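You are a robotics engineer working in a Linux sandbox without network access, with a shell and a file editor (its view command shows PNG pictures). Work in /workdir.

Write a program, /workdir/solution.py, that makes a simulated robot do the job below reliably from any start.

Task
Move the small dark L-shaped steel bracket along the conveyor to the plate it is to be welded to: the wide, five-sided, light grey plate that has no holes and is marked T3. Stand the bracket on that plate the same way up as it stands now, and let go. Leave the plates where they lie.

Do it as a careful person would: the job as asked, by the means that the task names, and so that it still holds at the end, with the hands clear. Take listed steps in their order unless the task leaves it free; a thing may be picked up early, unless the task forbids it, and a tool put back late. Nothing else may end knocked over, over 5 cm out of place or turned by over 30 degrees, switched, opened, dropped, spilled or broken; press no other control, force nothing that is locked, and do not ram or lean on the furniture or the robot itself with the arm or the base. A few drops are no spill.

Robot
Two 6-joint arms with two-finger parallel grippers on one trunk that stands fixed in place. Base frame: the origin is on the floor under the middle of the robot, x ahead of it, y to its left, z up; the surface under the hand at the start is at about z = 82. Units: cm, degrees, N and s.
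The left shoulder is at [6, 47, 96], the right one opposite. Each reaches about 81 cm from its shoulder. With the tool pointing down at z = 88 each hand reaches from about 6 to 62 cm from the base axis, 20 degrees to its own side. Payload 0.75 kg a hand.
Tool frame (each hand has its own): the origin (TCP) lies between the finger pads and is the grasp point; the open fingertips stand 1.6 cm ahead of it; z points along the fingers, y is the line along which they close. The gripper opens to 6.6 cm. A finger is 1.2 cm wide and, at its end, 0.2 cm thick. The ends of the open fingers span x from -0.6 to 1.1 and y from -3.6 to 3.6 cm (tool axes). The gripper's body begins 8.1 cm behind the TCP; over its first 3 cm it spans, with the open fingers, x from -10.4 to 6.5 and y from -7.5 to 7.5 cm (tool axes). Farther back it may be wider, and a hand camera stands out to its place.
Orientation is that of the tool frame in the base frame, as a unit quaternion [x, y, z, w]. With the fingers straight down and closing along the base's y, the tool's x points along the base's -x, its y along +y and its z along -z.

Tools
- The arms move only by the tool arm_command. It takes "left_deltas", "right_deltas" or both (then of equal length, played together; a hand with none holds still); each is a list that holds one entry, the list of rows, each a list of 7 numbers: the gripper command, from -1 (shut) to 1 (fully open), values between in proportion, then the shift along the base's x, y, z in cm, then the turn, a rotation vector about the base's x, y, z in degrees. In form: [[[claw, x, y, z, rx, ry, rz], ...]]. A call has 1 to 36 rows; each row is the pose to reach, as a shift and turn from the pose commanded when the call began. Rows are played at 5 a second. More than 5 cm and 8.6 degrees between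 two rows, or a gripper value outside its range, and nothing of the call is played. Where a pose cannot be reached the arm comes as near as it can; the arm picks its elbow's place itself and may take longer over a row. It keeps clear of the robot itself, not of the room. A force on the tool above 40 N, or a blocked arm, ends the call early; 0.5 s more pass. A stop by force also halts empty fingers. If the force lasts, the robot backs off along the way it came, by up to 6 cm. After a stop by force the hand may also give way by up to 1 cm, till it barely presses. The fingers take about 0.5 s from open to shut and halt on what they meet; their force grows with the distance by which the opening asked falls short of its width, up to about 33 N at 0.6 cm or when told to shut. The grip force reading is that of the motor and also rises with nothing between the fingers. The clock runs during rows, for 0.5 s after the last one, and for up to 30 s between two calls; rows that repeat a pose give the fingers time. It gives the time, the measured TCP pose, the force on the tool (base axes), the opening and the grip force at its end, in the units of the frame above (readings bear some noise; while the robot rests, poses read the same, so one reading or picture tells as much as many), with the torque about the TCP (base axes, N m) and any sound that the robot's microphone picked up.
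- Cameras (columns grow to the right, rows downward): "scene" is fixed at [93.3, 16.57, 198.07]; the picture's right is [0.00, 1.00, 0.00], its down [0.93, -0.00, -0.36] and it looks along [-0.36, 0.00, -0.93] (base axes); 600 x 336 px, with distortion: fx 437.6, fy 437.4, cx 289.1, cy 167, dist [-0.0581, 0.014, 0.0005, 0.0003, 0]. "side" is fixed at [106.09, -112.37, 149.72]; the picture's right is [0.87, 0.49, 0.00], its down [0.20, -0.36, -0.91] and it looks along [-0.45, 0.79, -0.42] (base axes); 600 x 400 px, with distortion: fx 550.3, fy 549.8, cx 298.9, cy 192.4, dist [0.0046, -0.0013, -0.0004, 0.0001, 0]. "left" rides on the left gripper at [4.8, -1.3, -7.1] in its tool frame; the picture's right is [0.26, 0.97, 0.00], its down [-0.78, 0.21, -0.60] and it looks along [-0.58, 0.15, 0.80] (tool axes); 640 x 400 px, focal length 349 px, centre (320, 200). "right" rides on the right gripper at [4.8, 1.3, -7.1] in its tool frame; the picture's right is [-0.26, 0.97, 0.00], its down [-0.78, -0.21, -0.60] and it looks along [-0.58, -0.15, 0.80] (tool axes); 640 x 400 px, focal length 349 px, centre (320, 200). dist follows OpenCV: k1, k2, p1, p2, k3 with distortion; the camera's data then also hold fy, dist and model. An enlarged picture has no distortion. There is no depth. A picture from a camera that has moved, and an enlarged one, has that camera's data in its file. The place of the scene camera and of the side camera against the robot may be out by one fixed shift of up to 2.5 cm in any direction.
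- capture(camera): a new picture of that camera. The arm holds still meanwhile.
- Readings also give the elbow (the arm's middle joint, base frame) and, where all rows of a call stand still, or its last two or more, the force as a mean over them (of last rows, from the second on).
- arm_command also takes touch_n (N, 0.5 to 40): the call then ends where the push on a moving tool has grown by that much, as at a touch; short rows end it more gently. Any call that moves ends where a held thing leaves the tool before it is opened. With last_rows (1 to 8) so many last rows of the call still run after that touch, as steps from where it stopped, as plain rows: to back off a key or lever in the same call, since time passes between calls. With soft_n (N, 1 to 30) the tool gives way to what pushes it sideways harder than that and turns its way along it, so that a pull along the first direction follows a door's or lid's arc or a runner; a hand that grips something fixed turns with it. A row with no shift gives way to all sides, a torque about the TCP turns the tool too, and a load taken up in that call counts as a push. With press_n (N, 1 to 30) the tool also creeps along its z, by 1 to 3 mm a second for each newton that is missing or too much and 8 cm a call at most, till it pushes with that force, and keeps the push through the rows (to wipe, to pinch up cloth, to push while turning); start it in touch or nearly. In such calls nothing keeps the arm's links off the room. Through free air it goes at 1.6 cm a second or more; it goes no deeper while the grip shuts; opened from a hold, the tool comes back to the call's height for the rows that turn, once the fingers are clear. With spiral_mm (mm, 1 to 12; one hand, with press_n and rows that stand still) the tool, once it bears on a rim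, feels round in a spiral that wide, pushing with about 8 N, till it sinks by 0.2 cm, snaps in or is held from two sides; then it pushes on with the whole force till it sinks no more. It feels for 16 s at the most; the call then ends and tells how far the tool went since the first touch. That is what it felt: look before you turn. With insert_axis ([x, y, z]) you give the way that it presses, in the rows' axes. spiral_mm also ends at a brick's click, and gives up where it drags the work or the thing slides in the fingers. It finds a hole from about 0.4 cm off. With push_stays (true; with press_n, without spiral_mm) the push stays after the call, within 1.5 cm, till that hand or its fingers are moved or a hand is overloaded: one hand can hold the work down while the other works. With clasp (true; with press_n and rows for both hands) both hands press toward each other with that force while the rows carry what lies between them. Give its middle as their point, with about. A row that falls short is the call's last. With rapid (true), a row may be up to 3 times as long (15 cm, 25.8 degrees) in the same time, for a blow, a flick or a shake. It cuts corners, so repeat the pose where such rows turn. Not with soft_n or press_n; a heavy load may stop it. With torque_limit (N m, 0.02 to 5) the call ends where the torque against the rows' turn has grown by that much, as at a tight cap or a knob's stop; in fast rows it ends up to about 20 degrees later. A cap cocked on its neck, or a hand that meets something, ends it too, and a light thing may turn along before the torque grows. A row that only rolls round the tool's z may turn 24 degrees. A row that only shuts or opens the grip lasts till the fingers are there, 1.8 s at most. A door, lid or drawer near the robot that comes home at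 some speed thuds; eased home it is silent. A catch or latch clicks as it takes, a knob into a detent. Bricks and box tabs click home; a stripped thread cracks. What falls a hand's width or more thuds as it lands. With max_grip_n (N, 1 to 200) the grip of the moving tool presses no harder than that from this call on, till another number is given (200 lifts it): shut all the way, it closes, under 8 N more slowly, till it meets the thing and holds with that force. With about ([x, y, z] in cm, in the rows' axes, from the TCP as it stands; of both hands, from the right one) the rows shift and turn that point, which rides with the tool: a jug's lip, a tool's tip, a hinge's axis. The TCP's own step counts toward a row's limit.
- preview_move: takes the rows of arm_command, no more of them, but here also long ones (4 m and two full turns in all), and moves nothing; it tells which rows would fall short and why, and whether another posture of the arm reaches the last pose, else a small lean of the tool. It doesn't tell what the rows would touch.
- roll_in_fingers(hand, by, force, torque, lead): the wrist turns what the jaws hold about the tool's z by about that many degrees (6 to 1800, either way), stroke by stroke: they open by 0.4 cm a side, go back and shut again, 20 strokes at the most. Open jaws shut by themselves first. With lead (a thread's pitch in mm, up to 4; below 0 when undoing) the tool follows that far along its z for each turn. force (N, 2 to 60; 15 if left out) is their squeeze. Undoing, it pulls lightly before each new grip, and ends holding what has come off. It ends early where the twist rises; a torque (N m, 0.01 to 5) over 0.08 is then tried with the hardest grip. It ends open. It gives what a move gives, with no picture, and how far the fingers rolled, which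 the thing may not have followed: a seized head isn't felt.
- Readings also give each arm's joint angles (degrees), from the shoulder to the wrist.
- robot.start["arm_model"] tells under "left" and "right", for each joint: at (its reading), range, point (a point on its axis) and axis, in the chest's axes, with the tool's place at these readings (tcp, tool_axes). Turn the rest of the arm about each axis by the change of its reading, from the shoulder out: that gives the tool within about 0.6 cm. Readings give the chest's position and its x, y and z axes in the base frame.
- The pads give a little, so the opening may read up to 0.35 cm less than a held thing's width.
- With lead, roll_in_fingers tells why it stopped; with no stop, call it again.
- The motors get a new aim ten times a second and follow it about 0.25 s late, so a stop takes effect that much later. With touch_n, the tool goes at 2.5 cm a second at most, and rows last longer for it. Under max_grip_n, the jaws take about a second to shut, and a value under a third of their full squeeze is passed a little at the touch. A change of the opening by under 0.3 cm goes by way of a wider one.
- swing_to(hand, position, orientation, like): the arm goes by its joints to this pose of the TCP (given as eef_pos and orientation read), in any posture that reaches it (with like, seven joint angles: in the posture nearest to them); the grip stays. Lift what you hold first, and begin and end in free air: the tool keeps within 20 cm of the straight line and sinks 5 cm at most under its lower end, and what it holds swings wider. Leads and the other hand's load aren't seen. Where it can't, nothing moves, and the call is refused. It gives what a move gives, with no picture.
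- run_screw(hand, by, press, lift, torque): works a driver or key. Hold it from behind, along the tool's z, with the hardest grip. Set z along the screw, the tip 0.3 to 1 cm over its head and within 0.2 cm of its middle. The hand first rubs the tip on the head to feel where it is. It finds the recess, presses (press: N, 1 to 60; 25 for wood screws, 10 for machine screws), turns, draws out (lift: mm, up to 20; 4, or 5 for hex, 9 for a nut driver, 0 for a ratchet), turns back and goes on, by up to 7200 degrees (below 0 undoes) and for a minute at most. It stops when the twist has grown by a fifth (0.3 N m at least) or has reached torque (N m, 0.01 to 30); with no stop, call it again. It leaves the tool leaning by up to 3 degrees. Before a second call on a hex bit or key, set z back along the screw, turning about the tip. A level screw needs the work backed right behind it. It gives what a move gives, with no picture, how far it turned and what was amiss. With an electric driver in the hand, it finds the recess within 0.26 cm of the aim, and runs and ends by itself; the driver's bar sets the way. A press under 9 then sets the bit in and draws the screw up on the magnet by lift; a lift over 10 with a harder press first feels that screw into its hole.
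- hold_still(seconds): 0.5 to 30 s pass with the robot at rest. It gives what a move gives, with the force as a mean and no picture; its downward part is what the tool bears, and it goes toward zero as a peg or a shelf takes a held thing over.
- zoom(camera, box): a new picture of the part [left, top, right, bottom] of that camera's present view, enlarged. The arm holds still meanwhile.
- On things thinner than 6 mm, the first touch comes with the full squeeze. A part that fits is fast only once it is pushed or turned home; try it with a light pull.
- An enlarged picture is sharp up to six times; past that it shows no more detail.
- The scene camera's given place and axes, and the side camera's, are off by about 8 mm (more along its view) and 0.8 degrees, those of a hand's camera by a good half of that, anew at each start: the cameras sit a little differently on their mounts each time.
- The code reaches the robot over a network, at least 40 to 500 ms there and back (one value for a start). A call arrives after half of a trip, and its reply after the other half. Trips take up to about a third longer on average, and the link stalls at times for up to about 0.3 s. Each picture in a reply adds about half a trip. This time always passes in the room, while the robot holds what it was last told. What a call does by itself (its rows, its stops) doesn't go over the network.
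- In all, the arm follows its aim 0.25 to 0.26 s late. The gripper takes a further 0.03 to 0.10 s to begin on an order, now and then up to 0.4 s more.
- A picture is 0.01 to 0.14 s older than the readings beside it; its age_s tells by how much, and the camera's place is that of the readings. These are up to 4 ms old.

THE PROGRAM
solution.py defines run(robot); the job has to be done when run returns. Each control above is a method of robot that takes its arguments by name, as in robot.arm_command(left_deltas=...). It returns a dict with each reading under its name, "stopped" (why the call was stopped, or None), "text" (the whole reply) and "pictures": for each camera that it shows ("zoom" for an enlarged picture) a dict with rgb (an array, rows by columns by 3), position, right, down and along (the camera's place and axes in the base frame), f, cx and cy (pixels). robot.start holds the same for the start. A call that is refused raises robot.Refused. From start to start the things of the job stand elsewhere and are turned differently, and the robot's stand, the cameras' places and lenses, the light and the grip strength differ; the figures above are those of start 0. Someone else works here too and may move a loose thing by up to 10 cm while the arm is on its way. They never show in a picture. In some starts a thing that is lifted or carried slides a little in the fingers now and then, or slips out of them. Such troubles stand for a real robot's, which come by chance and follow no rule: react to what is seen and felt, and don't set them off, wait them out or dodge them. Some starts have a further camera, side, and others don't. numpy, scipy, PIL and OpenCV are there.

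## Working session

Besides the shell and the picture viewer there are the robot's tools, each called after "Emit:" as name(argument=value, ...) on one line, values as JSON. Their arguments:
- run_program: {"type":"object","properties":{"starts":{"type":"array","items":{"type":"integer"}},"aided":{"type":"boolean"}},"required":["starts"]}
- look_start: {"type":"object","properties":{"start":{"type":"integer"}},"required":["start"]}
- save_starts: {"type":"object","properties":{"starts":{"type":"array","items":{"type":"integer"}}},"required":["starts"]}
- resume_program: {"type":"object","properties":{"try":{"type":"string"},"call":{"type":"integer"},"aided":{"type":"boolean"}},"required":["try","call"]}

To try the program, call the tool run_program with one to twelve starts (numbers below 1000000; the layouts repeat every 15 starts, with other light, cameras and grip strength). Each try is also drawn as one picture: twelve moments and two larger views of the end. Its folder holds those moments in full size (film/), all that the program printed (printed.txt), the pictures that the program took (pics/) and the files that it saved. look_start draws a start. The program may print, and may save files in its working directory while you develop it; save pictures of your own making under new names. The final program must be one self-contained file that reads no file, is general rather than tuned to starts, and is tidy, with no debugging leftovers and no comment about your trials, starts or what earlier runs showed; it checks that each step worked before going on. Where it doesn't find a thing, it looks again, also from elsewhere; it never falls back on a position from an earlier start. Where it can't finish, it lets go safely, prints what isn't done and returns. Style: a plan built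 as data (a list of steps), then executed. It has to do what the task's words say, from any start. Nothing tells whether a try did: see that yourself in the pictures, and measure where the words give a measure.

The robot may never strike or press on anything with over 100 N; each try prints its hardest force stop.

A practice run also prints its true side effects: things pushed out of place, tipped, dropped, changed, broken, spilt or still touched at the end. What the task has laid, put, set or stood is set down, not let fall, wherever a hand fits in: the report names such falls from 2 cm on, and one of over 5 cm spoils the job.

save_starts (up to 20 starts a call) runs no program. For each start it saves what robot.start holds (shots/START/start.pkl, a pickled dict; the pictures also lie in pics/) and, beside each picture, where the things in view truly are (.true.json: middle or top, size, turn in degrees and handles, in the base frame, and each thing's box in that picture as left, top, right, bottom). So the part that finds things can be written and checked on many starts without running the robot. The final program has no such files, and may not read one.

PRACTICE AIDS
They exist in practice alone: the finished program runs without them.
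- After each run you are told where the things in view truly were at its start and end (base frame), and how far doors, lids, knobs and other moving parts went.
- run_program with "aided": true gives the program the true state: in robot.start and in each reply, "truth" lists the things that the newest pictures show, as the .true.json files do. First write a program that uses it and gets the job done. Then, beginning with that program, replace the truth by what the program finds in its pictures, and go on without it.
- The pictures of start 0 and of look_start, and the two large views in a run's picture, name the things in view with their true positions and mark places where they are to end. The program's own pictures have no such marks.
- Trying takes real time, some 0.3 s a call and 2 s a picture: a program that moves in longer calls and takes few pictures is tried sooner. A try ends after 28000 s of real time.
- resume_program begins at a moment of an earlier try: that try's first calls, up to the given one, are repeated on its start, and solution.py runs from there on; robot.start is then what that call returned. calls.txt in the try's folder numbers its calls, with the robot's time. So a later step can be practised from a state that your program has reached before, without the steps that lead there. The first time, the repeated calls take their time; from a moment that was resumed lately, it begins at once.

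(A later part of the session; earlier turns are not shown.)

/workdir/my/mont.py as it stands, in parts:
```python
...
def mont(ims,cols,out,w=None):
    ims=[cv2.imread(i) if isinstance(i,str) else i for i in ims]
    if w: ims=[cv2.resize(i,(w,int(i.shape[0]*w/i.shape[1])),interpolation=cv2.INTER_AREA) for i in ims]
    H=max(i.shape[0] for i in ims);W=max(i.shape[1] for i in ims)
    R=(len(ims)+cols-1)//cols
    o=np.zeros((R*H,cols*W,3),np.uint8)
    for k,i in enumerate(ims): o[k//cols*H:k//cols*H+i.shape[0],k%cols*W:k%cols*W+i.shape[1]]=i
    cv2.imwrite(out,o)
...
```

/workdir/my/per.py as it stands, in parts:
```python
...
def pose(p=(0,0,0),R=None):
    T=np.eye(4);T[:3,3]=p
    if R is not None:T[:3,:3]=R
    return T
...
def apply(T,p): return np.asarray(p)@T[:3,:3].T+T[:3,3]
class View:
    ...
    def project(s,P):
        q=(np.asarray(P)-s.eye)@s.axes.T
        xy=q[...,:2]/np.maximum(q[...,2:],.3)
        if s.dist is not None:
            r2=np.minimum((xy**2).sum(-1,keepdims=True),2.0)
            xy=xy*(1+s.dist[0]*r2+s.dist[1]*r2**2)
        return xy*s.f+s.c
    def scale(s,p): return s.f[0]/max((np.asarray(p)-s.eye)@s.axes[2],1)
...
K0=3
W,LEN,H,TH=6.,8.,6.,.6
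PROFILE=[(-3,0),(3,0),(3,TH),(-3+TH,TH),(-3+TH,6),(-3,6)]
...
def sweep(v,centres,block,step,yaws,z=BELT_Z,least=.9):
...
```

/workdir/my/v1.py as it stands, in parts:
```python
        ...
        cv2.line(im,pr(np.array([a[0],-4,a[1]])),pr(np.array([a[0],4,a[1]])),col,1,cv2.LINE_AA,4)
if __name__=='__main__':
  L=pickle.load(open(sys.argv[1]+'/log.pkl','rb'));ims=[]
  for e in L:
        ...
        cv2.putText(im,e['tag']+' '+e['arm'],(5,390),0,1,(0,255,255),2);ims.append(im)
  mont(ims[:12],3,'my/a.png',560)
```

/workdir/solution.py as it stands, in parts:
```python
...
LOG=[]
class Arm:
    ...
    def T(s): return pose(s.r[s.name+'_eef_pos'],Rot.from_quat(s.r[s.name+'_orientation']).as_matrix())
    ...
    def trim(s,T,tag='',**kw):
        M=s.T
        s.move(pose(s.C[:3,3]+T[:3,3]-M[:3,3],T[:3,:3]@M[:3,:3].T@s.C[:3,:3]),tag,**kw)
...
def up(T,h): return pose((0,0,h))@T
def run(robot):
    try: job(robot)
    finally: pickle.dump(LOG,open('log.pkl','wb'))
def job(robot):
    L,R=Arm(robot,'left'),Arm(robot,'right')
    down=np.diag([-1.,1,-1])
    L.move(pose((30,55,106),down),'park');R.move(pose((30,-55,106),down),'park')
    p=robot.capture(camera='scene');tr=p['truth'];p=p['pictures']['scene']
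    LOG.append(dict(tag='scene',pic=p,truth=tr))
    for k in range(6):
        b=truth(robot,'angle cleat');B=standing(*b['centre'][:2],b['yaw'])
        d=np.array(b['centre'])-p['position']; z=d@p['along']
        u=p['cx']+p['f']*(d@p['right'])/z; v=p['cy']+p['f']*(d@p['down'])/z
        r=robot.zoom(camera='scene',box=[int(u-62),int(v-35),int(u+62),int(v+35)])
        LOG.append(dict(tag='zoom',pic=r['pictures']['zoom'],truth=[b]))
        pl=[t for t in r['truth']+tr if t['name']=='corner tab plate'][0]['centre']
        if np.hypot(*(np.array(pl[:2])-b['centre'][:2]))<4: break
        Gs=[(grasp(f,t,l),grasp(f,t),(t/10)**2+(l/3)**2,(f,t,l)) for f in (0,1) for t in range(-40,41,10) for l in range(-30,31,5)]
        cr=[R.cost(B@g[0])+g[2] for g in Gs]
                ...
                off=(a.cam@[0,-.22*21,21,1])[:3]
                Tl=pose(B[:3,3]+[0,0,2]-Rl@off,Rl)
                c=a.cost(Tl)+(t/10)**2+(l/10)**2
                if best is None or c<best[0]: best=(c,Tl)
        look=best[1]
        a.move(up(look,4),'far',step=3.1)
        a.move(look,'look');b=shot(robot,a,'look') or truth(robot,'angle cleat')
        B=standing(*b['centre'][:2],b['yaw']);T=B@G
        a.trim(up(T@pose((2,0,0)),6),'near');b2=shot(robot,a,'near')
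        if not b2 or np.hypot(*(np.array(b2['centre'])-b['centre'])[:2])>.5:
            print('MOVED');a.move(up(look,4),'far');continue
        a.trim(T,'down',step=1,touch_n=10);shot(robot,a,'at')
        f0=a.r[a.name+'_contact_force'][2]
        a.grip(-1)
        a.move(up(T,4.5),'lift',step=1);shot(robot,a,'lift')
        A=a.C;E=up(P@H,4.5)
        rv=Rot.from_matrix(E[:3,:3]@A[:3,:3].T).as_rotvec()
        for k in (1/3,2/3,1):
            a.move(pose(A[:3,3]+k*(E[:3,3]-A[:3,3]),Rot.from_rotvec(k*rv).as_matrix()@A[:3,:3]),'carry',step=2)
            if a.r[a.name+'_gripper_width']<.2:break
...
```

Emit:
run_program(starts=[1,2,3], aided=true)

```text
start 1: the program ran to its end; ended at 99 s after 65 calls; force stops 0; side effects: none; picture: runs/004_start1/film.png
truly, at the start (base frame, cm): angle cleat middle [39.3, 20.7, 85.0], turned 70.0 degrees; corner tab plate middle [59.7, -25.5, 82.3], turned -49.0 degrees
truly, at the end (base frame, cm): angle cleat middle [59.8, -25.6, 85.6], turned -69.0 degrees; corner tab plate middle [59.7, -25.5, 82.3], turned -49.0 degrees; narrow bright flat bar middle [57.4, -71.4, 82.3], turned 126.0 degrees
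29.94, 54.85, 106.27] off=[-0.1 -0.1  0.3] [-1.3  0.3 -0.2] F=[-5.48, -3.04, -7.92] w=6.6 j=-19.8,109.8
   truth ([41.7, 2.4, 85.0], -10.0, 0)
PLAN right (1, 20, 0) 290 7.23520522239995
far     t=63.9 pos=[37.64, -3.19, 99.11] off=[-0.1 -0.4 -0.1] [ 0.1  1.1 -0.1] F=[-12.54, -18.91, -6.97] w=6.59 j=28.8,62.9
look    t=65.4 pos=[37.73, -3.03, 95.64] off=[ 0.  -0.2  0.4] [0.4 0.9 0.1] F=[2.67, 2.88, 6.86] w=6.59 j=29.6,68.3
   truth ([41.7, 2.4, 85.0], -10.0, 0)
near    t=67.3 pos=[38.28, 0.82, 90.43] off=[-0.4 -0.4 -0.2] [-0.4  1.2  0.7] F=[-12.65, -16.4, -0.41] w=6.59 j=36.8,67.0
   truth ([41.7, 2.4, 85.0], -10.0, 0)
down    t=70.9 pos=[39.31, 2.76, 85.73] off=[-0.2 -0.5 -0.1] [-0.1  1.2  0.2] F=[-6.66, -9.98, 3.22] w=6.59 j=43.6,64.1
   truth ([41.7, 2.4, 85.0], -10.0, 0)
grip    t=72.8 pos=[39.23, 2.84, 85.64] off=[-0.2 -0.4 -0.2] [-0.3  1.2  0.1] F=[-13.58, -18.88, 0.5] w=0.55 j=43.9,63.8
lift    t=74.8 pos=[38.36, 2.05, 86.37] off=[-0.7 -0.8 -3.8] [-2.9  2.9  0.5] F=[-0.93, -0.76, -14.1] w=0.55 j=43.8,61.8
   truth ([41.2, 1.6, 85.6], -9.0, 4)
carry   t=77.4 pos=[44.97, -6.12, 87.29] off=[-0.6 -0.4 -3.1] [-1.8  3.1  0.7] F=[19.49, 19.39, -7.02] w=0.55 j=36.9,72.6
carry   t=79.7 pos=[51.51, -14.75, 87.59] off=[-0.7 -0.4 -3. ] [-1.1  3.4  0.7] F=[9.62, 7.03, -10.55] w=0.55 j=34.9,75.6
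carry   t=81.9 pos=[58.15, -23.07, 89.98] off=[-0.6 -0.1 -0.8] [0.  1.3 0.4] F=[-21.64, -9.96, -5.89] w=0.55 j=35.1,70.9
   truth ([59.4, -25.6, 89.2], -69.0, 1)
lower   t=83.9 pos=[58.37, -23.05, 87.54] off=[-0.4 -0.1 -0.3] [0.2 1.  0.3] F=[3.44, 2.17, 2.6] w=0.55 j=36.8,72.7
lower   t=85.4 pos=[58.3, -23.12, 86.87] off=[-0.5 -0.2 -0.3] [0.2 1.  0.3] F=[3.57, 2.07, 2.59] w=0.55 j=37.2,73.4
lower   t=87.0 pos=[58.4, -23.08, 86.34] off=[-0.4 -0.1 -0.3] [0.3 0.7 0.3] F=[5.16, 2.78, 3.33] w=0.55 j=37.7,73.6
lower   t=88.5 pos=[58.53, -23.04, 86.27] off=[-0.2 -0.1  0.3] [0.3 0.3 0.3] F=[6.75, 3.83, 9.48] w=0.55 j=37.7,73.8
   truth ([59.8, -25.6, 85.6], -69.0, 0)
ease    t=90.2 pos=[58.52, -23.04, 86.29] off=[-0.3 -0.1 -0.3] [0.3 0.4 0.4] F=[-5.4, -2.1, 1.22] w=0.55 j=37.7,73.9
grip    t=92.1 pos=[58.53, -23.01, 86.3] off=[-0.2 -0.  -0.3] [0.5 0.3 0.3] F=[-2.43, -1.23, -0.57] w=3.26 j=37.7,73.8
up      t=94.6 pos=[58.17, -23.19, 93.8] off=[-0.4 -0.2 -2.5] [-0.8  2.3 -0. ] F=[-1.71, -0.24, -9.4] w=6.59 j=34.1,64.8
park    t=98.7 pos=[30.29, -55.13, 106.11] off=[ 0.3 -0.1  0.1] [ 1.1  0.  -0.1] F=[12.43, -3.24, 3.94] w=6.59 j=-19.2,109.6
   truth ([59.8, -25.6, 85.6], -69.0, 0)

start 2: the program ran to its end; ended at 95 s after 59 calls; force stops 0; side effects: none; picture: runs/004_start2/film.png
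truly, at the start (base frame, cm): angle cleat middle [55.2, 4.4, 85.0], turned 8.0 degrees; corner tab plate middle [64.7, -25.5, 82.3], turned -49.0 degrees
truly, at the end (base frame, cm): angle cleat middle [63.7, -24.6, 85.6], turned -69.0 degrees; corner tab plate middle [64.7, -25.5, 82.3], turned -49.0 degrees; narrow bright flat bar middle [62.4, -71.4, 82.3], turned 126.0 degrees
] [-0.2  1.4  0. ] F=[-12.57, -19.44, -6.03] w=6.61 j=28.6,66.1
look    t=56.4 pos=[41.22, -4.06, 94.84] off=[-0.1 -0.2  0.3] [0.1 1.  0.1] F=[2.95, 2.84, 6.7] w=6.61 j=29.6,71.3
   truth ([47.1, 1.1, 85.0], -9.0, 0)
near    t=59.1 pos=[43.8, -0.3, 90.05] off=[-0.5 -0.3 -0.4] [-0.5  1.3  0.3] F=[-15.81, -15.74, -0.02] w=6.61 j=37.9,68.6
   truth ([47.1, 1.1, 85.0], -9.0, 0)
down    t=62.5 pos=[44.66, 1.28, 85.62] off=[-0.2 -0.6 -0.4] [-0.6  1.1  0.2] F=[-14.58, -16.28, 2.81] w=6.61 j=44.4,65.8
   truth ([47.1, 1.1, 85.0], -9.0, 0)
grip    t=64.7 pos=[44.75, 1.44, 85.71] off=[-0.1 -0.4 -0.3] [-0.2  1.3  0. ] F=[-13.46, -14.97, 2.15] w=0.59 j=44.6,65.2
lift    t=66.8 pos=[43.82, 0.8, 86.08] off=[-0.6 -0.7 -4.1] [-2.8  3.6  0.2] F=[-1.77, -1.22, -13.0] w=0.59 j=44.7,63.2
   truth ([45.6, 0.5, 85.4], -10.0, 4)
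carry   t=69.5 pos=[50.26, -7.02, 86.79] off=[-0.6 -0.4 -3.6] [-2.2  3.5  0.5] F=[23.1, 17.8, -9.05] w=0.59 j=39.3,71.8
carry   t=71.9 pos=[56.43, -15.17, 86.81] off=[-0.9 -0.4 -3.8] [-1.5  3.9  0.7] F=[14.34, 8.61, -9.88] w=0.59 j=38.1,73.8
carry   t=74.2 pos=[63.11, -22.99, 89.77] off=[-0.7 -0.  -1. ] [-0.1  1.4  0.5] F=[-24.63, -10.25, -5.24] w=0.59 j=39.1,66.7
   truth ([63.1, -24.7, 89.7], -69.0, 2)
lower   t=76.4 pos=[63.37, -23.0, 87.31] off=[-0.4 -0.  -0.5] [0.1 1.1 0.5] F=[3.87, 2.11, 2.67] w=0.59 j=41.1,68.2
lower   t=77.9 pos=[63.43, -23.0, 86.69] off=[-0.3 -0.  -0.5] [0.1 1.1 0.5] F=[3.65, 1.86, 2.83] w=0.59 j=41.7,68.4
lower   t=79.5 pos=[63.29, -23.06, 86.0] off=[-0.5 -0.1 -0.6] [0.1 1.1 0.5] F=[4.44, 1.82, 2.73] w=0.59 j=41.9,69.4
lower   t=81.1 pos=[63.44, -23.02, 85.92] off=[-0.3 -0.1 -0.1] [0.3 0.6 0.3] F=[-3.31, -0.82, 5.84] w=0.59 j=42.0,69.4
lower   t=82.6 pos=[63.63, -22.96, 85.79] off=[-0.1  0.   0.4] [0.5 0.1 0.3] F=[4.97, 2.43, 7.47] w=0.59 j=42.2,69.6
lower   t=84.2 pos=[63.73, -22.92, 85.69] off=[-0.   0.   0.9] [ 0.8 -0.5  0.4] F=[6.56, 3.16, 11.99] w=0.59 j=42.2,70.0
   truth ([63.6, -24.5, 85.6], -69.0, 1)
ease    t=86.0 pos=[63.74, -22.92, 85.69] off=[-0.   0.   0.3] [ 0.9 -0.5  0.2] F=[-7.78, -2.76, 4.82] w=0.59 j=42.2,69.9
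grip    t=87.6 pos=[63.65, -22.99, 85.45] off=[-0.1 -0.   0. ] [ 0.7 -0.   0.2] F=[-2.66, -0.54, 4.15] w=3.26 j=42.4,70.0
up      t=90.2 pos=[63.17, -23.07, 92.17] off=[-0.5 -0.1 -3.3] [-1.   3.1  0.3] F=[-1.28, 0.32, -9.5] w=6.57 j=38.7,62.3
park    t=94.5 pos=[30.37, -54.89, 105.79] off=[ 0.4  0.1 -0.2] [1.3 0.7 0.2] F=[11.83, -2.51, 2.17] w=6.57 j=-18.7,109.8
   truth ([63.7, -24.6, 85.6], -69.0, 0)

start 3: the program ran to its end; ended at 121 s after 69 calls; force stops 0; side effects: none; picture: runs/004_start3/film.png
truly, at the start (base frame, cm): angle cleat middle [42.3, 19.4, 85.0], turned 23.0 degrees; corner tab plate middle [64.7, -25.5, 82.3], turned -49.0 degrees
truly, at the end (base frame, cm): angle cleat middle [66.5, -25.0, 85.6], turned -70.0 degrees; corner tab plate middle [64.9, -25.9, 82.3], turned -49.0 degrees; narrow bright flat bar middle [62.4, -71.4, 82.3], turned 126.0 degrees
528
far     t=87.0 pos=[50.02, -8.63, 99.1] off=[0.1 0.1 0.7] [ 0.2 -0.9 -0.1] F=[-16.94, -15.27, -6.11] w=6.58 j=33.0,57.3
look    t=88.7 pos=[50.03, -8.49, 95.61] off=[0.1 0.2 1.2] [ 0.4 -1.2  0. ] F=[1.62, 1.05, 5.28] w=6.58 j=33.5,63.1
   truth ([56.3, -4.2, 85.0], -47.0, 0)
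near    t=91.2 pos=[53.32, -3.35, 90.39] off=[0.1 0.2 1.2] [ 0.4 -1.   0. ] F=[2.61, 1.79, 5.23] w=6.58 j=38.4,71.2
   truth ([56.3, -4.2, 85.0], -47.0, 0)
down    t=93.2 pos=[53.24, -3.4, 88.85] off=[-1.2 -1.   4.3] [-0.5 -0.2  0.2] F=None w=6.58 j=39.9,71.2
STOPPED stopped in row 2 (right hand): the force on the tool changed by as much as was asked; the commanded pose now lies on the row's line, as far along as the tool got | ['clock: 93.2', "right joints allow a turn about the tool's z of: [170.0, -170.0]", "stopped in row 2 (right hand): the force on the tool changed by as much as was asked; the commanded pose now lies on the row's line, as far along as the tool got"]
   truth ([56.3, -4.2, 85.0], -47.0, 0)
grip    t=95.6 pos=[53.24, -3.48, 88.8] off=[ 0.  -0.1 -0. ] [-0.5 -0.2  0.2] F=[10.44, 8.9, -0.97] w=0.58 j=39.8,71.4
lift    t=97.4 pos=[54.07, -2.55, 90.62] off=[-0.4 -0.3  0.4] [-0.1  0.4  0.1] F=[-17.73, -16.02, -3.88] w=0.54 j=40.7,66.5
   truth ([57.1, -3.2, 86.8], -48.0, 2)
carry   t=100.0 pos=[57.12, -9.02, 89.43] off=[-0.5  0.3 -1. ] [-0.9  0.9  0.8] F=[18.87, 15.32, -3.5] w=0.57 j=38.2,73.1
carry   t=102.0 pos=[60.37, -16.17, 89.45] off=[-0.4  0.1 -1.1] [-1.   1.2  0.8] F=[19.18, 11.55, -5.71] w=0.57 j=36.0,76.9
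carry   t=104.1 pos=[63.46, -23.2, 89.51] off=[-0.5  0.2 -1.3] [-1.1  1.6  0.7] F=[9.69, 4.79, -9.22] w=0.54 j=35.5,77.5
   truth ([65.9, -25.1, 85.7], -70.0, 1)
lower   t=106.5 pos=[63.86, -23.19, 89.4] off=[-0.1  0.2  1.6] [-0.  -0.8  0.7] F=[8.81, 4.4, 6.5] w=0.58 j=35.4,79.1
lower   t=108.1 pos=[63.94, -23.18, 89.39] off=[-0.   0.2  2.2] [ 0.2 -1.4  0.6] F=[4.61, 2.74, 8.71] w=0.58 j=35.4,79.4
   truth ([66.5, -25.0, 85.6], -70.0, 0)
ease    t=110.3 pos=[63.94, -23.18, 89.4] off=[-0.   0.2  1.6] [ 0.2 -1.4  0.6] F=[-0.43, 0.2, 2.17] w=0.58 j=35.4,79.4
grip    t=112.8 pos=[63.93, -23.18, 89.4] off=[-0.   0.2  1.6] [ 0.1 -1.4  0.5] F=[-1.52, -0.17, -1.0] w=3.26 j=35.4,79.4
up      t=115.6 pos=[63.93, -23.25, 98.19] off=[ 0.  -0.1 -1.2] [-0.9  1.6 -0.1] F=[0.87, 0.04, -8.38] w=6.57 j=30.5,69.6
park    t=120.0 pos=[30.33, -54.97, 107.76] off=[0.3 0.  1.8] [ 0.3 -1.  -0. ] F=[11.54, -2.58, 4.46] w=6.57 j=-20.0,107.1
   truth ([66.5, -25.0, 85.6], -70.0, 0)
```

```bash
cd /workdir; sed 's/  */ /g' runs/004_start3/printed.txt | head -62 | cut -c1-330 | grep -v '^park\|^far\|^grip\|^ease'; grep -c MOVED runs/004*/printed.txt
```

```text
 truth ([42.3, 19.4, 85.0], 23.0, 0)
PLAN left (0, -20, 0) 0 24.789403502101216
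look t=15.1 pos=[39.81, 22.67, 97.32] off=[-0.1 0.1 0.8] [-0.8 0.8 0. ] F=[1.89, -1.79, 6.62] w=6.61 j=12.9,89.9
 truth ([42.3, 19.4, 85.0], 23.0, 0)
near t=17.6 pos=[38.88, 20.16, 89.59] off=[-0.3 0.2 -0.6] [ 0.2 2.4 -0.6] F=[12.69, -9.31, -2.04] w=6.61 j=11.2,110.4
 truth ([42.3, 19.4, 85.0], 23.0, 0)
down t=21.2 pos=[40.01, 18.45, 86.97] off=[-0.1 0.3 0.7] [-0.8 1.1 -0.2] F=[0.71, 0.24, 5.62] w=6.61 j=15.4,110.9
 truth ([42.3, 19.4, 85.0], 23.0, 0)
lift t=25.6 pos=[39.31, 18.78, 88.99] off=[-0.5 0.4 -1.2] [ 0.5 2.7 -0.6] F=[-1.41, 0.5, -10.36] w=0.57 j=13.9,107.8
 truth ([41.6, 20.0, 85.1], 24.0, 1)
carry t=28.0 pos=[40.87, 13.46, 90.02] off=[-0.3 0.6 -0.2] [0. 2.1 0.1] F=[-13.21, 10.93, -5.31] w=0.57 j=20.8,95.1
carry t=29.9 pos=[42.23, 7.95, 89.86] off=[-0.4 0.5 -0.3] [ 0.2 2.4 -0. ] F=[-14.54, 13.45, -5.37] w=0.57 j=30.3,79.6
carry t=31.7 pos=[43.87, 2.51, 89.56] off=[-0.1 0.5 -0.6] [ 0.8 2.1 -0. ] F=[-17.55, 17.46, -6.13] w=0.57 j=42.4,58.6
 truth ([46.4, 2.7, 85.6], 1.0, 3)
lower t=34.1 pos=[44.12, 1.96, 88.84] off=[ 0.1 -0. 1.6] [-1.2 0.6 -0.1] F=[9.9, -8.42, 17.4] w=0.57 j=42.3,60.5
lower t=35.7 pos=[44.15, 1.87, 88.84] off=[ 0.1 -0.1 2.2] [-1.8 0.4 -0.1] F=[9.06, -7.66, 20.33] w=0.57 j=42.2,61.0
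 truth ([46.8, 2.0, 85.0], 1.0, 0)
up t=43.2 pos=[44.0, 1.89, 97.09] off=[-0.1 0. -1.8] [ 1.5 2.7 -0.6] F=[-7.74, 6.22, -8.33] w=6.57 j=42.6,44.0
 truth ([46.8, 2.0, 85.0], 1.0, 0)
PLAN right (1, 30, -5) 290 15.159425405778567
look t=55.8 pos=[41.9, -4.07, 94.86] off=[-0.1 -0.2 0.3] [0.3 1.1 0.4] F=[1.61, 1.73, 5.73] w=6.61 j=29.0,72.4
 truth ([46.8, 2.0, 85.0], 1.0, 0)
near t=58.6 pos=[43.94, 0.1, 90.14] off=[-0.4 -0.3 -0.3] [-0.2 1.5 0.5] F=[-14.88, -14.35, -0.51] w=6.61 j=38.8,66.9
 truth ([46.8, 2.0, 85.0], 1.0, 0)
down t=62.0 pos=[44.06, 1.27, 86.08] off=[-0.4 -1. 0.1] [-0.8 2.2 0.8] F=None w=6.61 j=43.9,65.7
STOPPED stopped in row 5 (right hand): the force on the tool changed by as much as was asked; the commanded pose now lies on the row's line, as far along as the tool got | ['clock: 62.0', "right joints allow a turn about the tool's z of: [230.0, -110.0]", "stopped in row 5 (right hand): the force on the tool changed by as much a
 truth ([46.8, 2.0, 85.0], 1.0, 0)
lift t=66.6 pos=[43.96, 1.53, 87.74] off=[-0.1 -0.4 -2.5] [-2.1 1.5 -0.2] F=[-1.03, -1.39, -12.51] w=0.55 j=43.7,62.1
 truth ([46.6, 2.2, 86.9], 0.0, 3)
carry t=69.6 pos=[49.52, -4.99, 89.37] off=[-1.1 1.4 -1. ] [-0.7 0.8 1.6] F=[16.6, 21.49, -3.87] w=0.55 j=37.1,71.8
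carry t=71.8 pos=[56.9, -13.86, 92.04] off=[-0.3 0.8 1.4] [-0.2 -1.3 1.3] F=None w=0.0 j=33.8,72.8
STOPPED stopped in row 7 (right hand): the held thing left the tool; the commanded pose is now the measured one | ['clock: 71.8', "right joints allow a turn about the tool's z of: [190.0, -150.0]", 'stopped in row 7 (right hand): the held thing left the tool; the commanded pose is now the measured one']
 truth ([56.3, -4.2, 85.0], -47.0, 0)
LOST
up t=76.6 pos=[57.11, -13.48, 100.34] off=[ 0.2 0.3 -1.7] [-1.1 1.2 0.3] F=[0.01, -0.08, -8.17] w=6.58 j=32.6,58.3
 truth ([56.3, -4.2, 85.0], -47.0, 0)
PLAN right (1, 40, 0) 290 16.282030580416528
look t=88.7 pos=[50.03, -8.49, 95.61] off=[0.1 0.2 1.2] [ 0.4 -1.2 0. ] F=[1.62, 1.05, 5.28] w=6.58 j=33.5,63.1
 truth ([56.3, -4.2, 85.0], -47.0, 0)
near t=91.2 pos=[53.32, -3.35, 90.39] off=[0.1 0.2 1.2] [ 0.4 -1. 0. ] F=[2.61, 1.79, 5.23] w=6.58 j=38.4,71.2
 truth ([56.3, -4.2, 85.0], -47.0, 0)
down t=93.2 pos=[53.24, -3.4, 88.85] off=[-1.2 -1. 4.3] [-0.5 -0.2 0.2] F=None w=6.58 j=39.9,71.2
STOPPED stopped in row 2 (right hand): the force on the tool changed by as much as was asked; the commanded pose now lies on the row's line, as far along as the tool got | ['clock: 93.2', "right joints allow a turn about the tool's z of: [170.0, -170.0]", "stopped in row 2 (right hand): the force on the tool changed by as much a
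 truth ([56.3, -4.2, 85.0], -47.0, 0)
lift t=97.4 pos=[54.07, -2.55, 90.62] off=[-0.4 -0.3 0.4] [-0.1 0.4 0.1] F=[-17.73, -16.02, -3.88] w=0.54 j=40.7,66.5
 truth ([57.1, -3.2, 86.8], -48.0, 2)
carry t=100.0 pos=[57.12, -9.02, 89.43] off=[-0.5 0.3 -1. ] [-0.9 0.9 0.8] F=[18.87, 15.32, -3.5] w=0.57 j=38.2,73.1
carry t=102.0 pos=[60.37, -16.17, 89.45] off=[-0.4 0.1 -1.1] [-1. 1.2 0.8] F=[19.18, 11.55, -5.71] w=0.57 j=36.0,76.9
carry t=104.1 pos=[63.46, -23.2, 89.51] off=[-0.5 0.2 -1.3] [-1.1 1.6 0.7] F=[9.69, 4.79, -9.22] w=0.54 j=35.5,77.5
runs/004_start1/printed.txt:1
runs/004_start2/printed.txt:0
runs/004_start3/printed.txt:0
```

```bash
cd /workdir; cat > my/v2.py <<'E'
import pickle,sys,numpy as np,cv2
sys.path.insert(0,'my');from mont import mont
from per import *
def fingers(v,T,w):
    out=[]
    for s in(-1,1):
        pts=[(x,s*(w/2+y),z) for z,xs,ys in ((1.9,(-.9,.9),(-.3,.6)),(-4.5,(-2.2,2.2),(-.3,3.6))) for x in xs for y in ys]
        out.append(cv2.convexHull(v.project(apply(T,pts)).astype(np.int32)))
    return out
if __name__=='__main__':
  ims=[]
  for r,tags in (('004_start1',[('look',0),('lift',0),('carry',1)]),('004_start2',[('look',0),('look',1),('carry',0)]),('004_start3',[('look',0),('at',0),('carry',0)])):
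    L=pickle.load(open('runs/'+r+'/log.pkl','rb'))
    for tag,k in tags:
        e=[e for e in L if e['tag']==tag][k]
        im=e['pic']['rgb'][:,:,::-1].copy()
        cv2.polylines(im,fingers(View(e['pic']),e['T'],6.6 if tag in('look','at') else .6),True,(0,255,0))
        cv2.putText(im,e['tag']+' '+e['arm'],(5,390),0,1,(0,255,255),2);ims.append(im)
  mont(ims[:12],3,'my/a.png',520)
E
python3 my/v2.py
```

```text
(no output)
```

View /workdir/my/a.png

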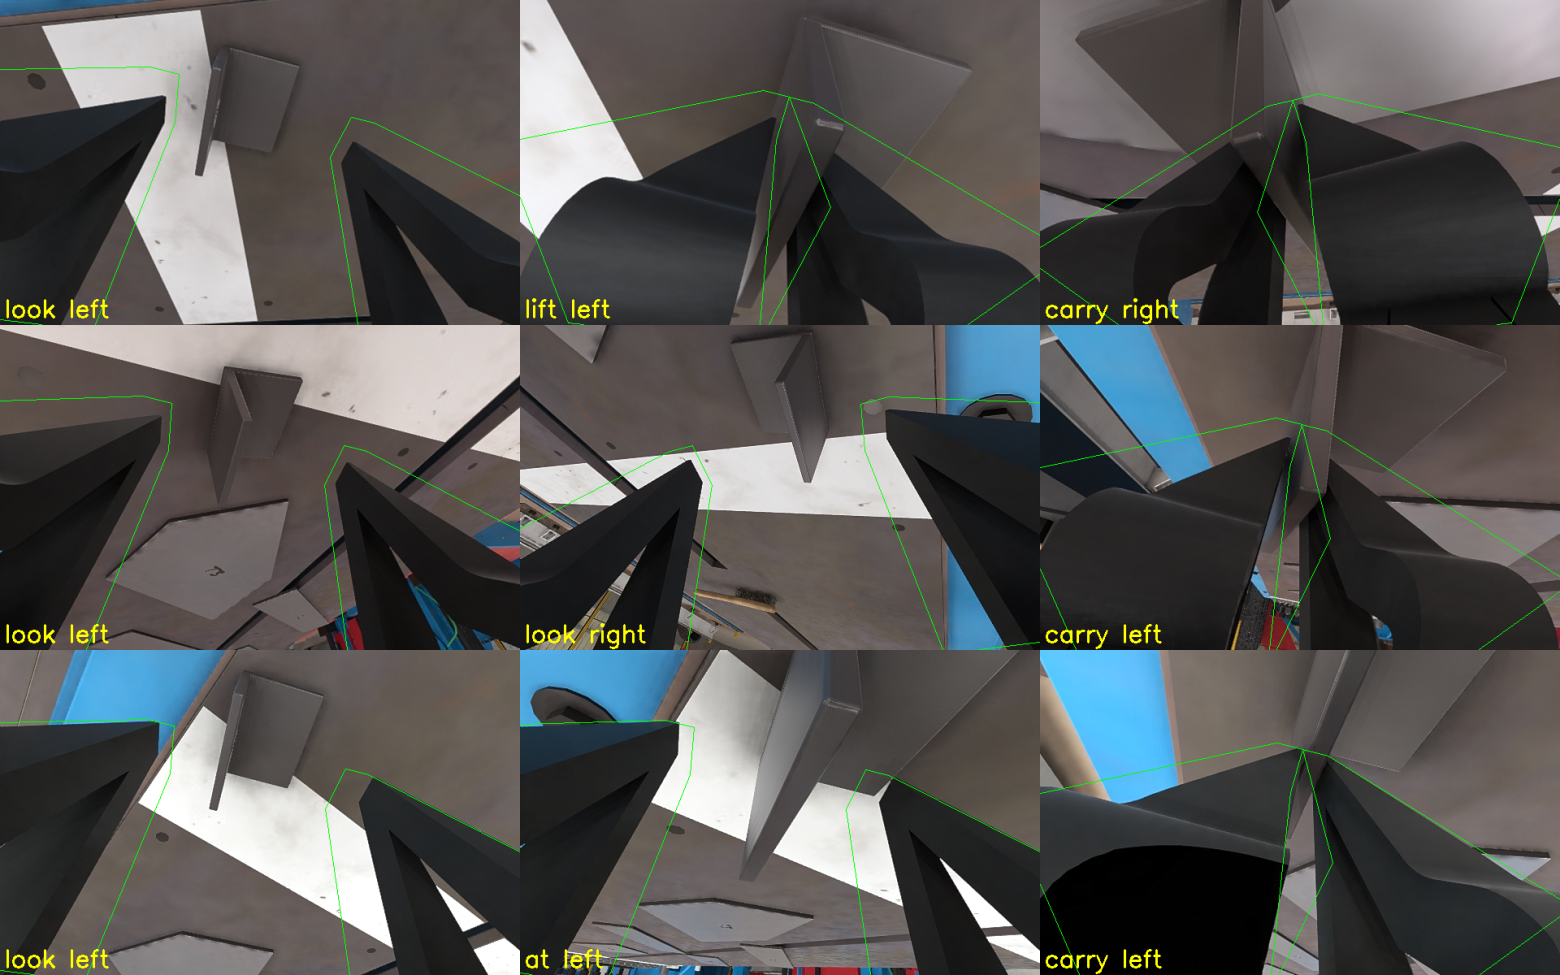

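```bash
cd /workdir; cp solution.py my/aided1.py; python3 - <<'E'
s=open('my/aided1.py').read()
per=open('my/per.py').read().replace('W,LEN,H,TH=6.,8.,6.,.6','TH=.6')
s=per+"\n_out=[]\ndef print(*a): _out.append(' '.join(map(str,a)))\n"+s
s=s.replace("finally: pickle.dump(LOG,open('log.pkl','wb'))","finally: pickle.dump(LOG,open('log.pkl','wb'));open('out.txt','w').write('\\n'.join(_out))")
s=s.replace("    for k in range(6):\n        b=truth","""    v=View(p)
    o=sweep(v,[(x,y) for x in range(35,76,10) for y in range(-45,56,10)],10,.5,range(0,360,12));top=[]
    for c in o:
        if all(np.hypot(c[1]-d[1],c[2]-d[2])>8 for d in top): top.append(c)
        if len(top)==5:break
    for c in top:
        u,w=v.project((c[1],c[2],84));k=v.scale((c[1],c[2],84))*9
        r=robot.zoom(camera='scene',box=[int(max(0,u-k)),int(max(0,w-k)),int(min(600,u+k)),int(min(336,w+k))])
        LOG.append(dict(tag='cand',c=c,pic=r['pictures']['zoom'],truth=tr))
    for k in range(6):
        b=truth""")
s=s.replace("a.trim(up(T@pose((2,0,0)),6),'near')","a.trim(up(T,6),'near')").replace(",touch_n=10","")
s=s.replace("            print('MOVED')","            print('MOVED',b2)")
open('solution.py','w').write(s)
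E
```

```text
(no output)
```

Emit:
run_program(starts=[4,5,6,8,9,10,11,12,13,14,16,22], aided=true)

```text
start 4: the program ran to its end; ended at 104 s after 61 calls; force stops 0; side effects: none; picture: runs/005_start4/film.png
truly, at the start (base frame, cm): angle cleat middle [36.8, 21.1, 85.0], turned -56.0 degrees; corner tab plate middle [59.7, -25.5, 82.3], turned -49.0 degrees
truly, at the end (base frame, cm): angle cleat middle [59.3, -25.7, 85.6], turned -72.0 degrees; corner tab plate middle [59.7, -25.5, 82.3], turned -49.0 degrees; narrow bright flat bar middle [57.4, -71.4, 82.3], turned 126.0 degrees

start 5: the program ran to its end; ended at 92 s after 62 calls; force stops 0; side effects: none; picture: runs/005_start5/film.png
truly, at the start (base frame, cm): angle cleat middle [37.5, 15.5, 85.0], turned -80.0 degrees; corner tab plate middle [59.7, -25.5, 82.3], turned -49.0 degrees
truly, at the end (base frame, cm): angle cleat middle [59.2, -25.5, 85.6], turned -71.0 degrees; corner tab plate middle [59.7, -25.5, 82.3], turned -49.0 degrees; narrow bright flat bar middle [57.4, -71.4, 82.3], turned 126.0 degrees

start 6: the program ran to its end; ended at 90 s after 61 calls; force stops 0; side effects: none; picture: runs/005_start6/film.png
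truly, at the start (base frame, cm): angle cleat middle [58.7, 28.4, 85.0], turned 59.0 degrees; corner tab plate middle [59.7, -20.5, 82.3], turned -49.0 degrees
truly, at the end (base frame, cm): angle cleat middle [60.2, -20.4, 85.6], turned -57.0 degrees; corner tab plate middle [59.7, -20.5, 82.3], turned -49.0 degrees; narrow bright flat bar middle [57.4, -66.4, 82.3], turned 126.0 degrees

start 8: the program ran to its end; ended at 92 s after 61 calls; force stops 0; side effects: none; picture: runs/005_start8/film.png
truly, at the start (base frame, cm): angle cleat middle [45.2, 33.6, 85.0], turned 37.0 degrees; corner tab plate middle [59.7, -25.5, 82.3], turned -49.0 degrees
truly, at the end (base frame, cm): angle cleat middle [58.8, -25.2, 85.6], turned -66.0 degrees; corner tab plate middle [59.7, -25.5, 82.3], turned -49.0 degrees; narrow bright flat bar middle [57.4, -71.4, 82.3], turned 126.0 degrees

start 9: the program ran to its end; ended at 108 s after 70 calls; force stops 0; side effects: none; picture: runs/005_start9/film.png
truly, at the start (base frame, cm): angle cleat middle [36.9, 14.3, 85.0], turned -49.0 degrees; corner tab plate middle [59.7, -30.5, 82.3], turned -49.0 degrees
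truly, at the end (base frame, cm): angle cleat middle [59.4, -30.6, 85.6], turned -69.0 degrees; corner tab plate middle [59.7, -30.5, 82.3], turned -49.0 degrees; narrow bright flat bar middle [57.4, -76.4, 82.3], turned 126.0 degrees

start 10: the program ran to its end; ended at 84 s after 61 calls; force stops 0; side effects: none; picture: runs/005_start10/film.png
truly, at the start (base frame, cm): angle cleat middle [54.6, 11.7, 85.0], turned -17.0 degrees; corner tab plate middle [59.7, -25.5, 82.3], turned -49.0 degrees; wire brush middle [74.5, 62.1, 84.0], turned 180.0 degrees
truly, at the end (base frame, cm): angle cleat middle [58.4, -25.3, 85.6], turned -74.0 degrees; corner tab plate middle [59.7, -25.5, 82.3], turned -49.0 degrees; narrow bright flat bar middle [57.4, -71.4, 82.3], turned 126.0 degrees

start 11: the program ran to its end; ended at 119 s after 62 calls; force stops 0; side effects: none; picture: runs/005_start11/film.png
truly, at the start (base frame, cm): angle cleat middle [51.6, 22.0, 85.0], turned -35.0 degrees; corner tab plate middle [59.7, -20.5, 82.3], turned -49.0 degrees; wire brush middle [74.5, 77.2, 84.0], turned 180.0 degrees
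truly, at the end (base frame, cm): angle cleat middle [59.5, -20.2, 85.6], turned -55.0 degrees; corner tab plate middle [59.7, -20.5, 82.3], turned -49.0 degrees; narrow bright flat bar middle [57.4, -66.4, 82.3], turned 126.0 degrees

start 12: the program ran to its end; ended at 175 s after 120 calls; force stops 0; side effects: cleat tipped; far tab was pushed out of place; picture: runs/005_start12/film.png
truly, at the start (base frame, cm): angle cleat middle [48.0, 33.0, 85.0], turned -41.0 degrees; corner tab plate middle [59.7, -25.5, 82.3], turned -49.0 degrees
truly, at the end (base frame, cm): angle cleat middle [57.1, -19.2, 82.7], turned 110.0 degrees; corner tab plate middle [63.9, -33.4, 82.3], turned -49.0 degrees; narrow bright flat bar middle [57.4, -71.4, 82.3], turned 126.0 degrees

start 13: the program ran to its end; ended at 95 s after 61 calls; force stops 0; side effects: none; picture: runs/005_start13/film.png
truly, at the start (base frame, cm): angle cleat middle [35.4, 26.9, 85.0], turned -113.0 degrees; corner tab plate middle [59.7, -25.5, 82.3], turned -49.0 degrees
truly, at the end (base frame, cm): angle cleat middle [59.0, -25.7, 85.6], turned -72.0 degrees; corner tab plate middle [59.7, -25.5, 82.3], turned -49.0 degrees; narrow bright flat bar middle [57.4, -71.4, 82.3], turned 126.0 degrees

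start 14: the program ran to its end; ended at 86 s after 57 calls; force stops 0; side effects: none; picture: runs/005_start14/film.png
truly, at the start (base frame, cm): angle cleat middle [39.5, 16.8, 85.0], turned -46.0 degrees; corner tab plate middle [59.7, -20.5, 82.3], turned -49.0 degrees
truly, at the end (base frame, cm): angle cleat middle [60.0, -20.5, 85.6], turned -57.0 degrees; corner tab plate middle [59.7, -20.5, 82.3], turned -49.0 degrees; narrow bright flat bar middle [57.4, -66.4, 82.3], turned 126.0 degrees

start 16: the program ran to its end; ended at 110 s after 68 calls; force stops 0; side effects: none; picture: runs/005_start16/film.png
truly, at the start (base frame, cm): angle cleat middle [39.3, 20.7, 85.0], turned 70.0 degrees; corner tab plate middle [59.7, -25.5, 82.3], turned -49.0 degrees
truly, at the end (base frame, cm): angle cleat middle [59.5, -25.6, 85.6], turned -69.0 degrees; corner tab plate middle [59.7, -25.5, 82.3], turned -49.0 degrees; narrow bright flat bar middle [57.4, -71.4, 82.3], turned 126.0 degrees

start 22: the program ran to its end; ended at 114 s after 65 calls; force stops 0; side effects: none; picture: runs/005_start22/film.png
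truly, at the start (base frame, cm): angle cleat middle [39.5, 20.9, 85.0], turned -159.0 degrees; corner tab plate middle [59.7, -30.5, 82.3], turned -49.0 degrees
truly, at the end (base frame, cm): angle cleat middle [59.7, -30.6, 85.6], turned -72.0 degrees; corner tab plate middle [59.7, -30.5, 82.3], turned -49.0 degrees; narrow bright flat bar middle [57.4, -76.4, 82.3], turned 126.0 degrees
```

```bash
cd /workdir; grep -H 'MOVED\|LOST\|STOPPED' runs/005*/out.txt | cut -c1-150; sed 's/  */ /g' runs/005_start12/out.txt | grep -v '^park\|^far\|^grip\|^ease\|^lower\|^look\|^near' | uniq | head -42 | cut -c1-140
```

```text
runs/005_start12/out.txt:STOPPED stopped in row 7 (right hand): the held thing left the tool; the commanded pose is now the measured one | ['clock: 74
runs/005_start12/out.txt:LOST
runs/005_start12/out.txt:LOST
runs/005_start12/out.txt:LOST
runs/005_start12/out.txt:STOPPED stopped in row 3 (right hand): the held thing left the tool; the commanded pose is now the measured one | ['clock: 14
runs/005_start12/out.txt:LOST
runs/005_start12/out.txt:STOPPED stopped in row 3 (right hand): the held thing left the tool; the commanded pose is now the measured one | ['clock: 16
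runs/005_start12/out.txt:LOST
runs/005_start16/out.txt:MOVED {'name': 'angle cleat', 'centre': [45.7, 27.8, 85.0], 'size': [6.0, 8.0, 6.0], 'yaw': 70.0, 'tilt': 0, 'foot_top_z': [8
runs/005_start22/out.txt:MOVED {'name': 'angle cleat', 'centre': [48.5, 20.9, 85.0], 'size': [6.0, 8.0, 6.0], 'yaw': -159.0, 'tilt': 0, 'foot_top_z': 
runs/005_start9/out.txt:MOVED {'name': 'angle cleat', 'centre': [43.0, 10.4, 85.0], 'size': [6.0, 8.0, 6.0], 'yaw': -51.0, 'tilt': 0, 'foot_top_z': [8
 truth ([48.0, 33.0, 85.0], -41.0, 0)
PLAN left (0, -10, 0) 350 16.54883987659723
 truth ([48.0, 33.0, 85.0], -41.0, 0)
down t=26.3 pos=[46.27, 34.68, 86.25] off=[0. 0.1 0.6] [ 0.1 1.3 -0.1] F=[2.92, -1.44, 6.16] w=6.6 j=23.7,96.6
 truth ([48.0, 33.0, 85.0], -41.0, 0)
lift t=30.1 pos=[45.3, 34.96, 88.31] off=[-0.7 0.2 -1.9] [ 1. 4.5 -0.3] F=[-0.03, -0.2, -14.66] w=0.56 j=23.4,93.1
 truth ([47.0, 33.1, 86.9], -43.0, 5)
carry t=32.5 pos=[42.91, 24.83, 89.07] off=[-0.7 0.8 -1.1] [ 1.3 3.5 -0.6] F=[-7.58, 4.19, -6.69] w=0.56 j=23.1,91.7
carry t=34.7 pos=[40.86, 13.7, 89.81] off=[-0.5 0.5 -0.4] [ 0.4 2.2 -0.3] F=[-15.77, 13.14, -5.49] w=0.56 j=28.2,81.7
carry t=36.9 pos=[38.64, 3.0, 89.66] off=[-0.4 0.5 -0.5] [ 0.6 1.7 -0.4] F=[-15.37, 19.02, -6.12] w=0.56 j=39.5,62.1
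 truth ([41.4, 2.6, 88.2], -12.0, 3)
 truth ([41.8, 2.1, 85.0], -11.0, 0)
up t=48.8 pos=[38.81, 2.61, 93.89] off=[-0.2 0.1 -2.5] [ 2.2 2.7 -0. ] F=[-0.67, -0.21, -8.99] w=6.57 j=41.1,51.1
 truth ([41.8, 2.1, 85.0], -11.0, 0)
PLAN right (1, 20, 0) 290 6.7405661139125375
 truth ([41.8, 2.1, 85.0], -11.0, 0)
down t=64.2 pos=[39.49, 3.01, 86.35] off=[-0.1 -0.1 0.4] [0.1 1.2 0.5] F=[2.4, 4.48, 5.93] w=6.59 j=43.5,63.3
 truth ([41.8, 2.1, 85.0], -11.0, 0)
lift t=68.0 pos=[38.61, 1.98, 86.97] off=[-0.5 -0.6 -3.2] [-2.5 3.3 0.5] F=[-3.21, -3.62, -12.45] w=0.58 j=43.4,61.4
 truth ([40.8, 1.2, 85.8], -7.0, 2)
carry t=70.4 pos=[43.88, -4.6, 88.46] off=[-1.8 1.3 -1.9] [-0.2 3. 2.1] F=[11.93, 24.5, -3.78] w=0.58 j=36.0,72.1
carry t=72.6 pos=[50.55, -12.45, 89.66] off=[-1.7 2. -0.9] [1.6 2.8 1.4] F=[7.91, 19.44, 0.23] w=0.73 j=33.3,74.7
carry t=74.5 pos=[57.7, -22.25, 90.69] off=[-1.1 0.7 -0.1] [0.7 0.8 2.4] F=None w=0.0 j=34.0,71.6
STOPPED stopped in row 7 (right hand): the held thing left the tool; the commanded pose is now the measured one | ['clock: 74.5', "right joi
 truth ([56.9, -19.2, 82.7], 111.0, 130)
LOST
up t=78.5 pos=[57.63, -21.94, 99.03] off=[ 0. 0.2 -1.5] [-0.3 1.2 0.4] F=[-1.08, -0.89, -9.0] w=6.58 j=32.5,57.8
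 truth ([56.9, -19.2, 82.7], 111.0, 130)
PLAN right (0, -20, 0) 100 4.4241467129241965
 truth ([56.9, -19.2, 82.7], 111.0, 130)
down t=92.3 pos=[58.12, -20.89, 86.63] off=[-0.3 1.1 2. ] [ 1.7 -2. 0.9] F=[0.77, 4.45, 9.11] w=6.58 j=37.4,74.1
 truth ([56.9, -19.3, 82.7], 110.0, 131)
lift t=96.3 pos=[57.46, -21.78, 88.46] off=[-0.4 -0.1 -1.7] [-0.7 1.5 0.2] F=[-0.91, -0.7, -9.3] w=0.0 j=36.2,71.8
 truth ([56.9, -19.3, 82.7], 110.0, 130)
carry t=98.1 pos=[59.52, -26.21, 88.82] off=[-0.5 0.3 -1.6] [-0.5 1.3 0.9] F=[0.74, 1.07, -7.46] w=0.0 j=36.0,71.6
 truth ([56.9, -19.3, 82.7], 110.0, 130)
LOST
up t=101.9 pos=[59.58, -26.08, 97.2] off=[ 0. 0.1 -1.8] [-0.3 1.4 0.4] F=[-0.43, -0.86, -9.19] w=6.6 j=33.8,58.9
 truth ([56.9, -19.3, 82.7], 110.0, 130)
PLAN right (0, -20, 0) 100 4.476084853961483
 truth ([56.9, -19.3, 82.7], 110.0, 130)
down t=115.5 pos=[57.74, -20.98, 86.55] off=[-0.2 1.2 2.1] [ 1.6 -1.9 1.1] F=[3.42, 5.87, 9.78] w=6.6 j=37.3,74.3
```

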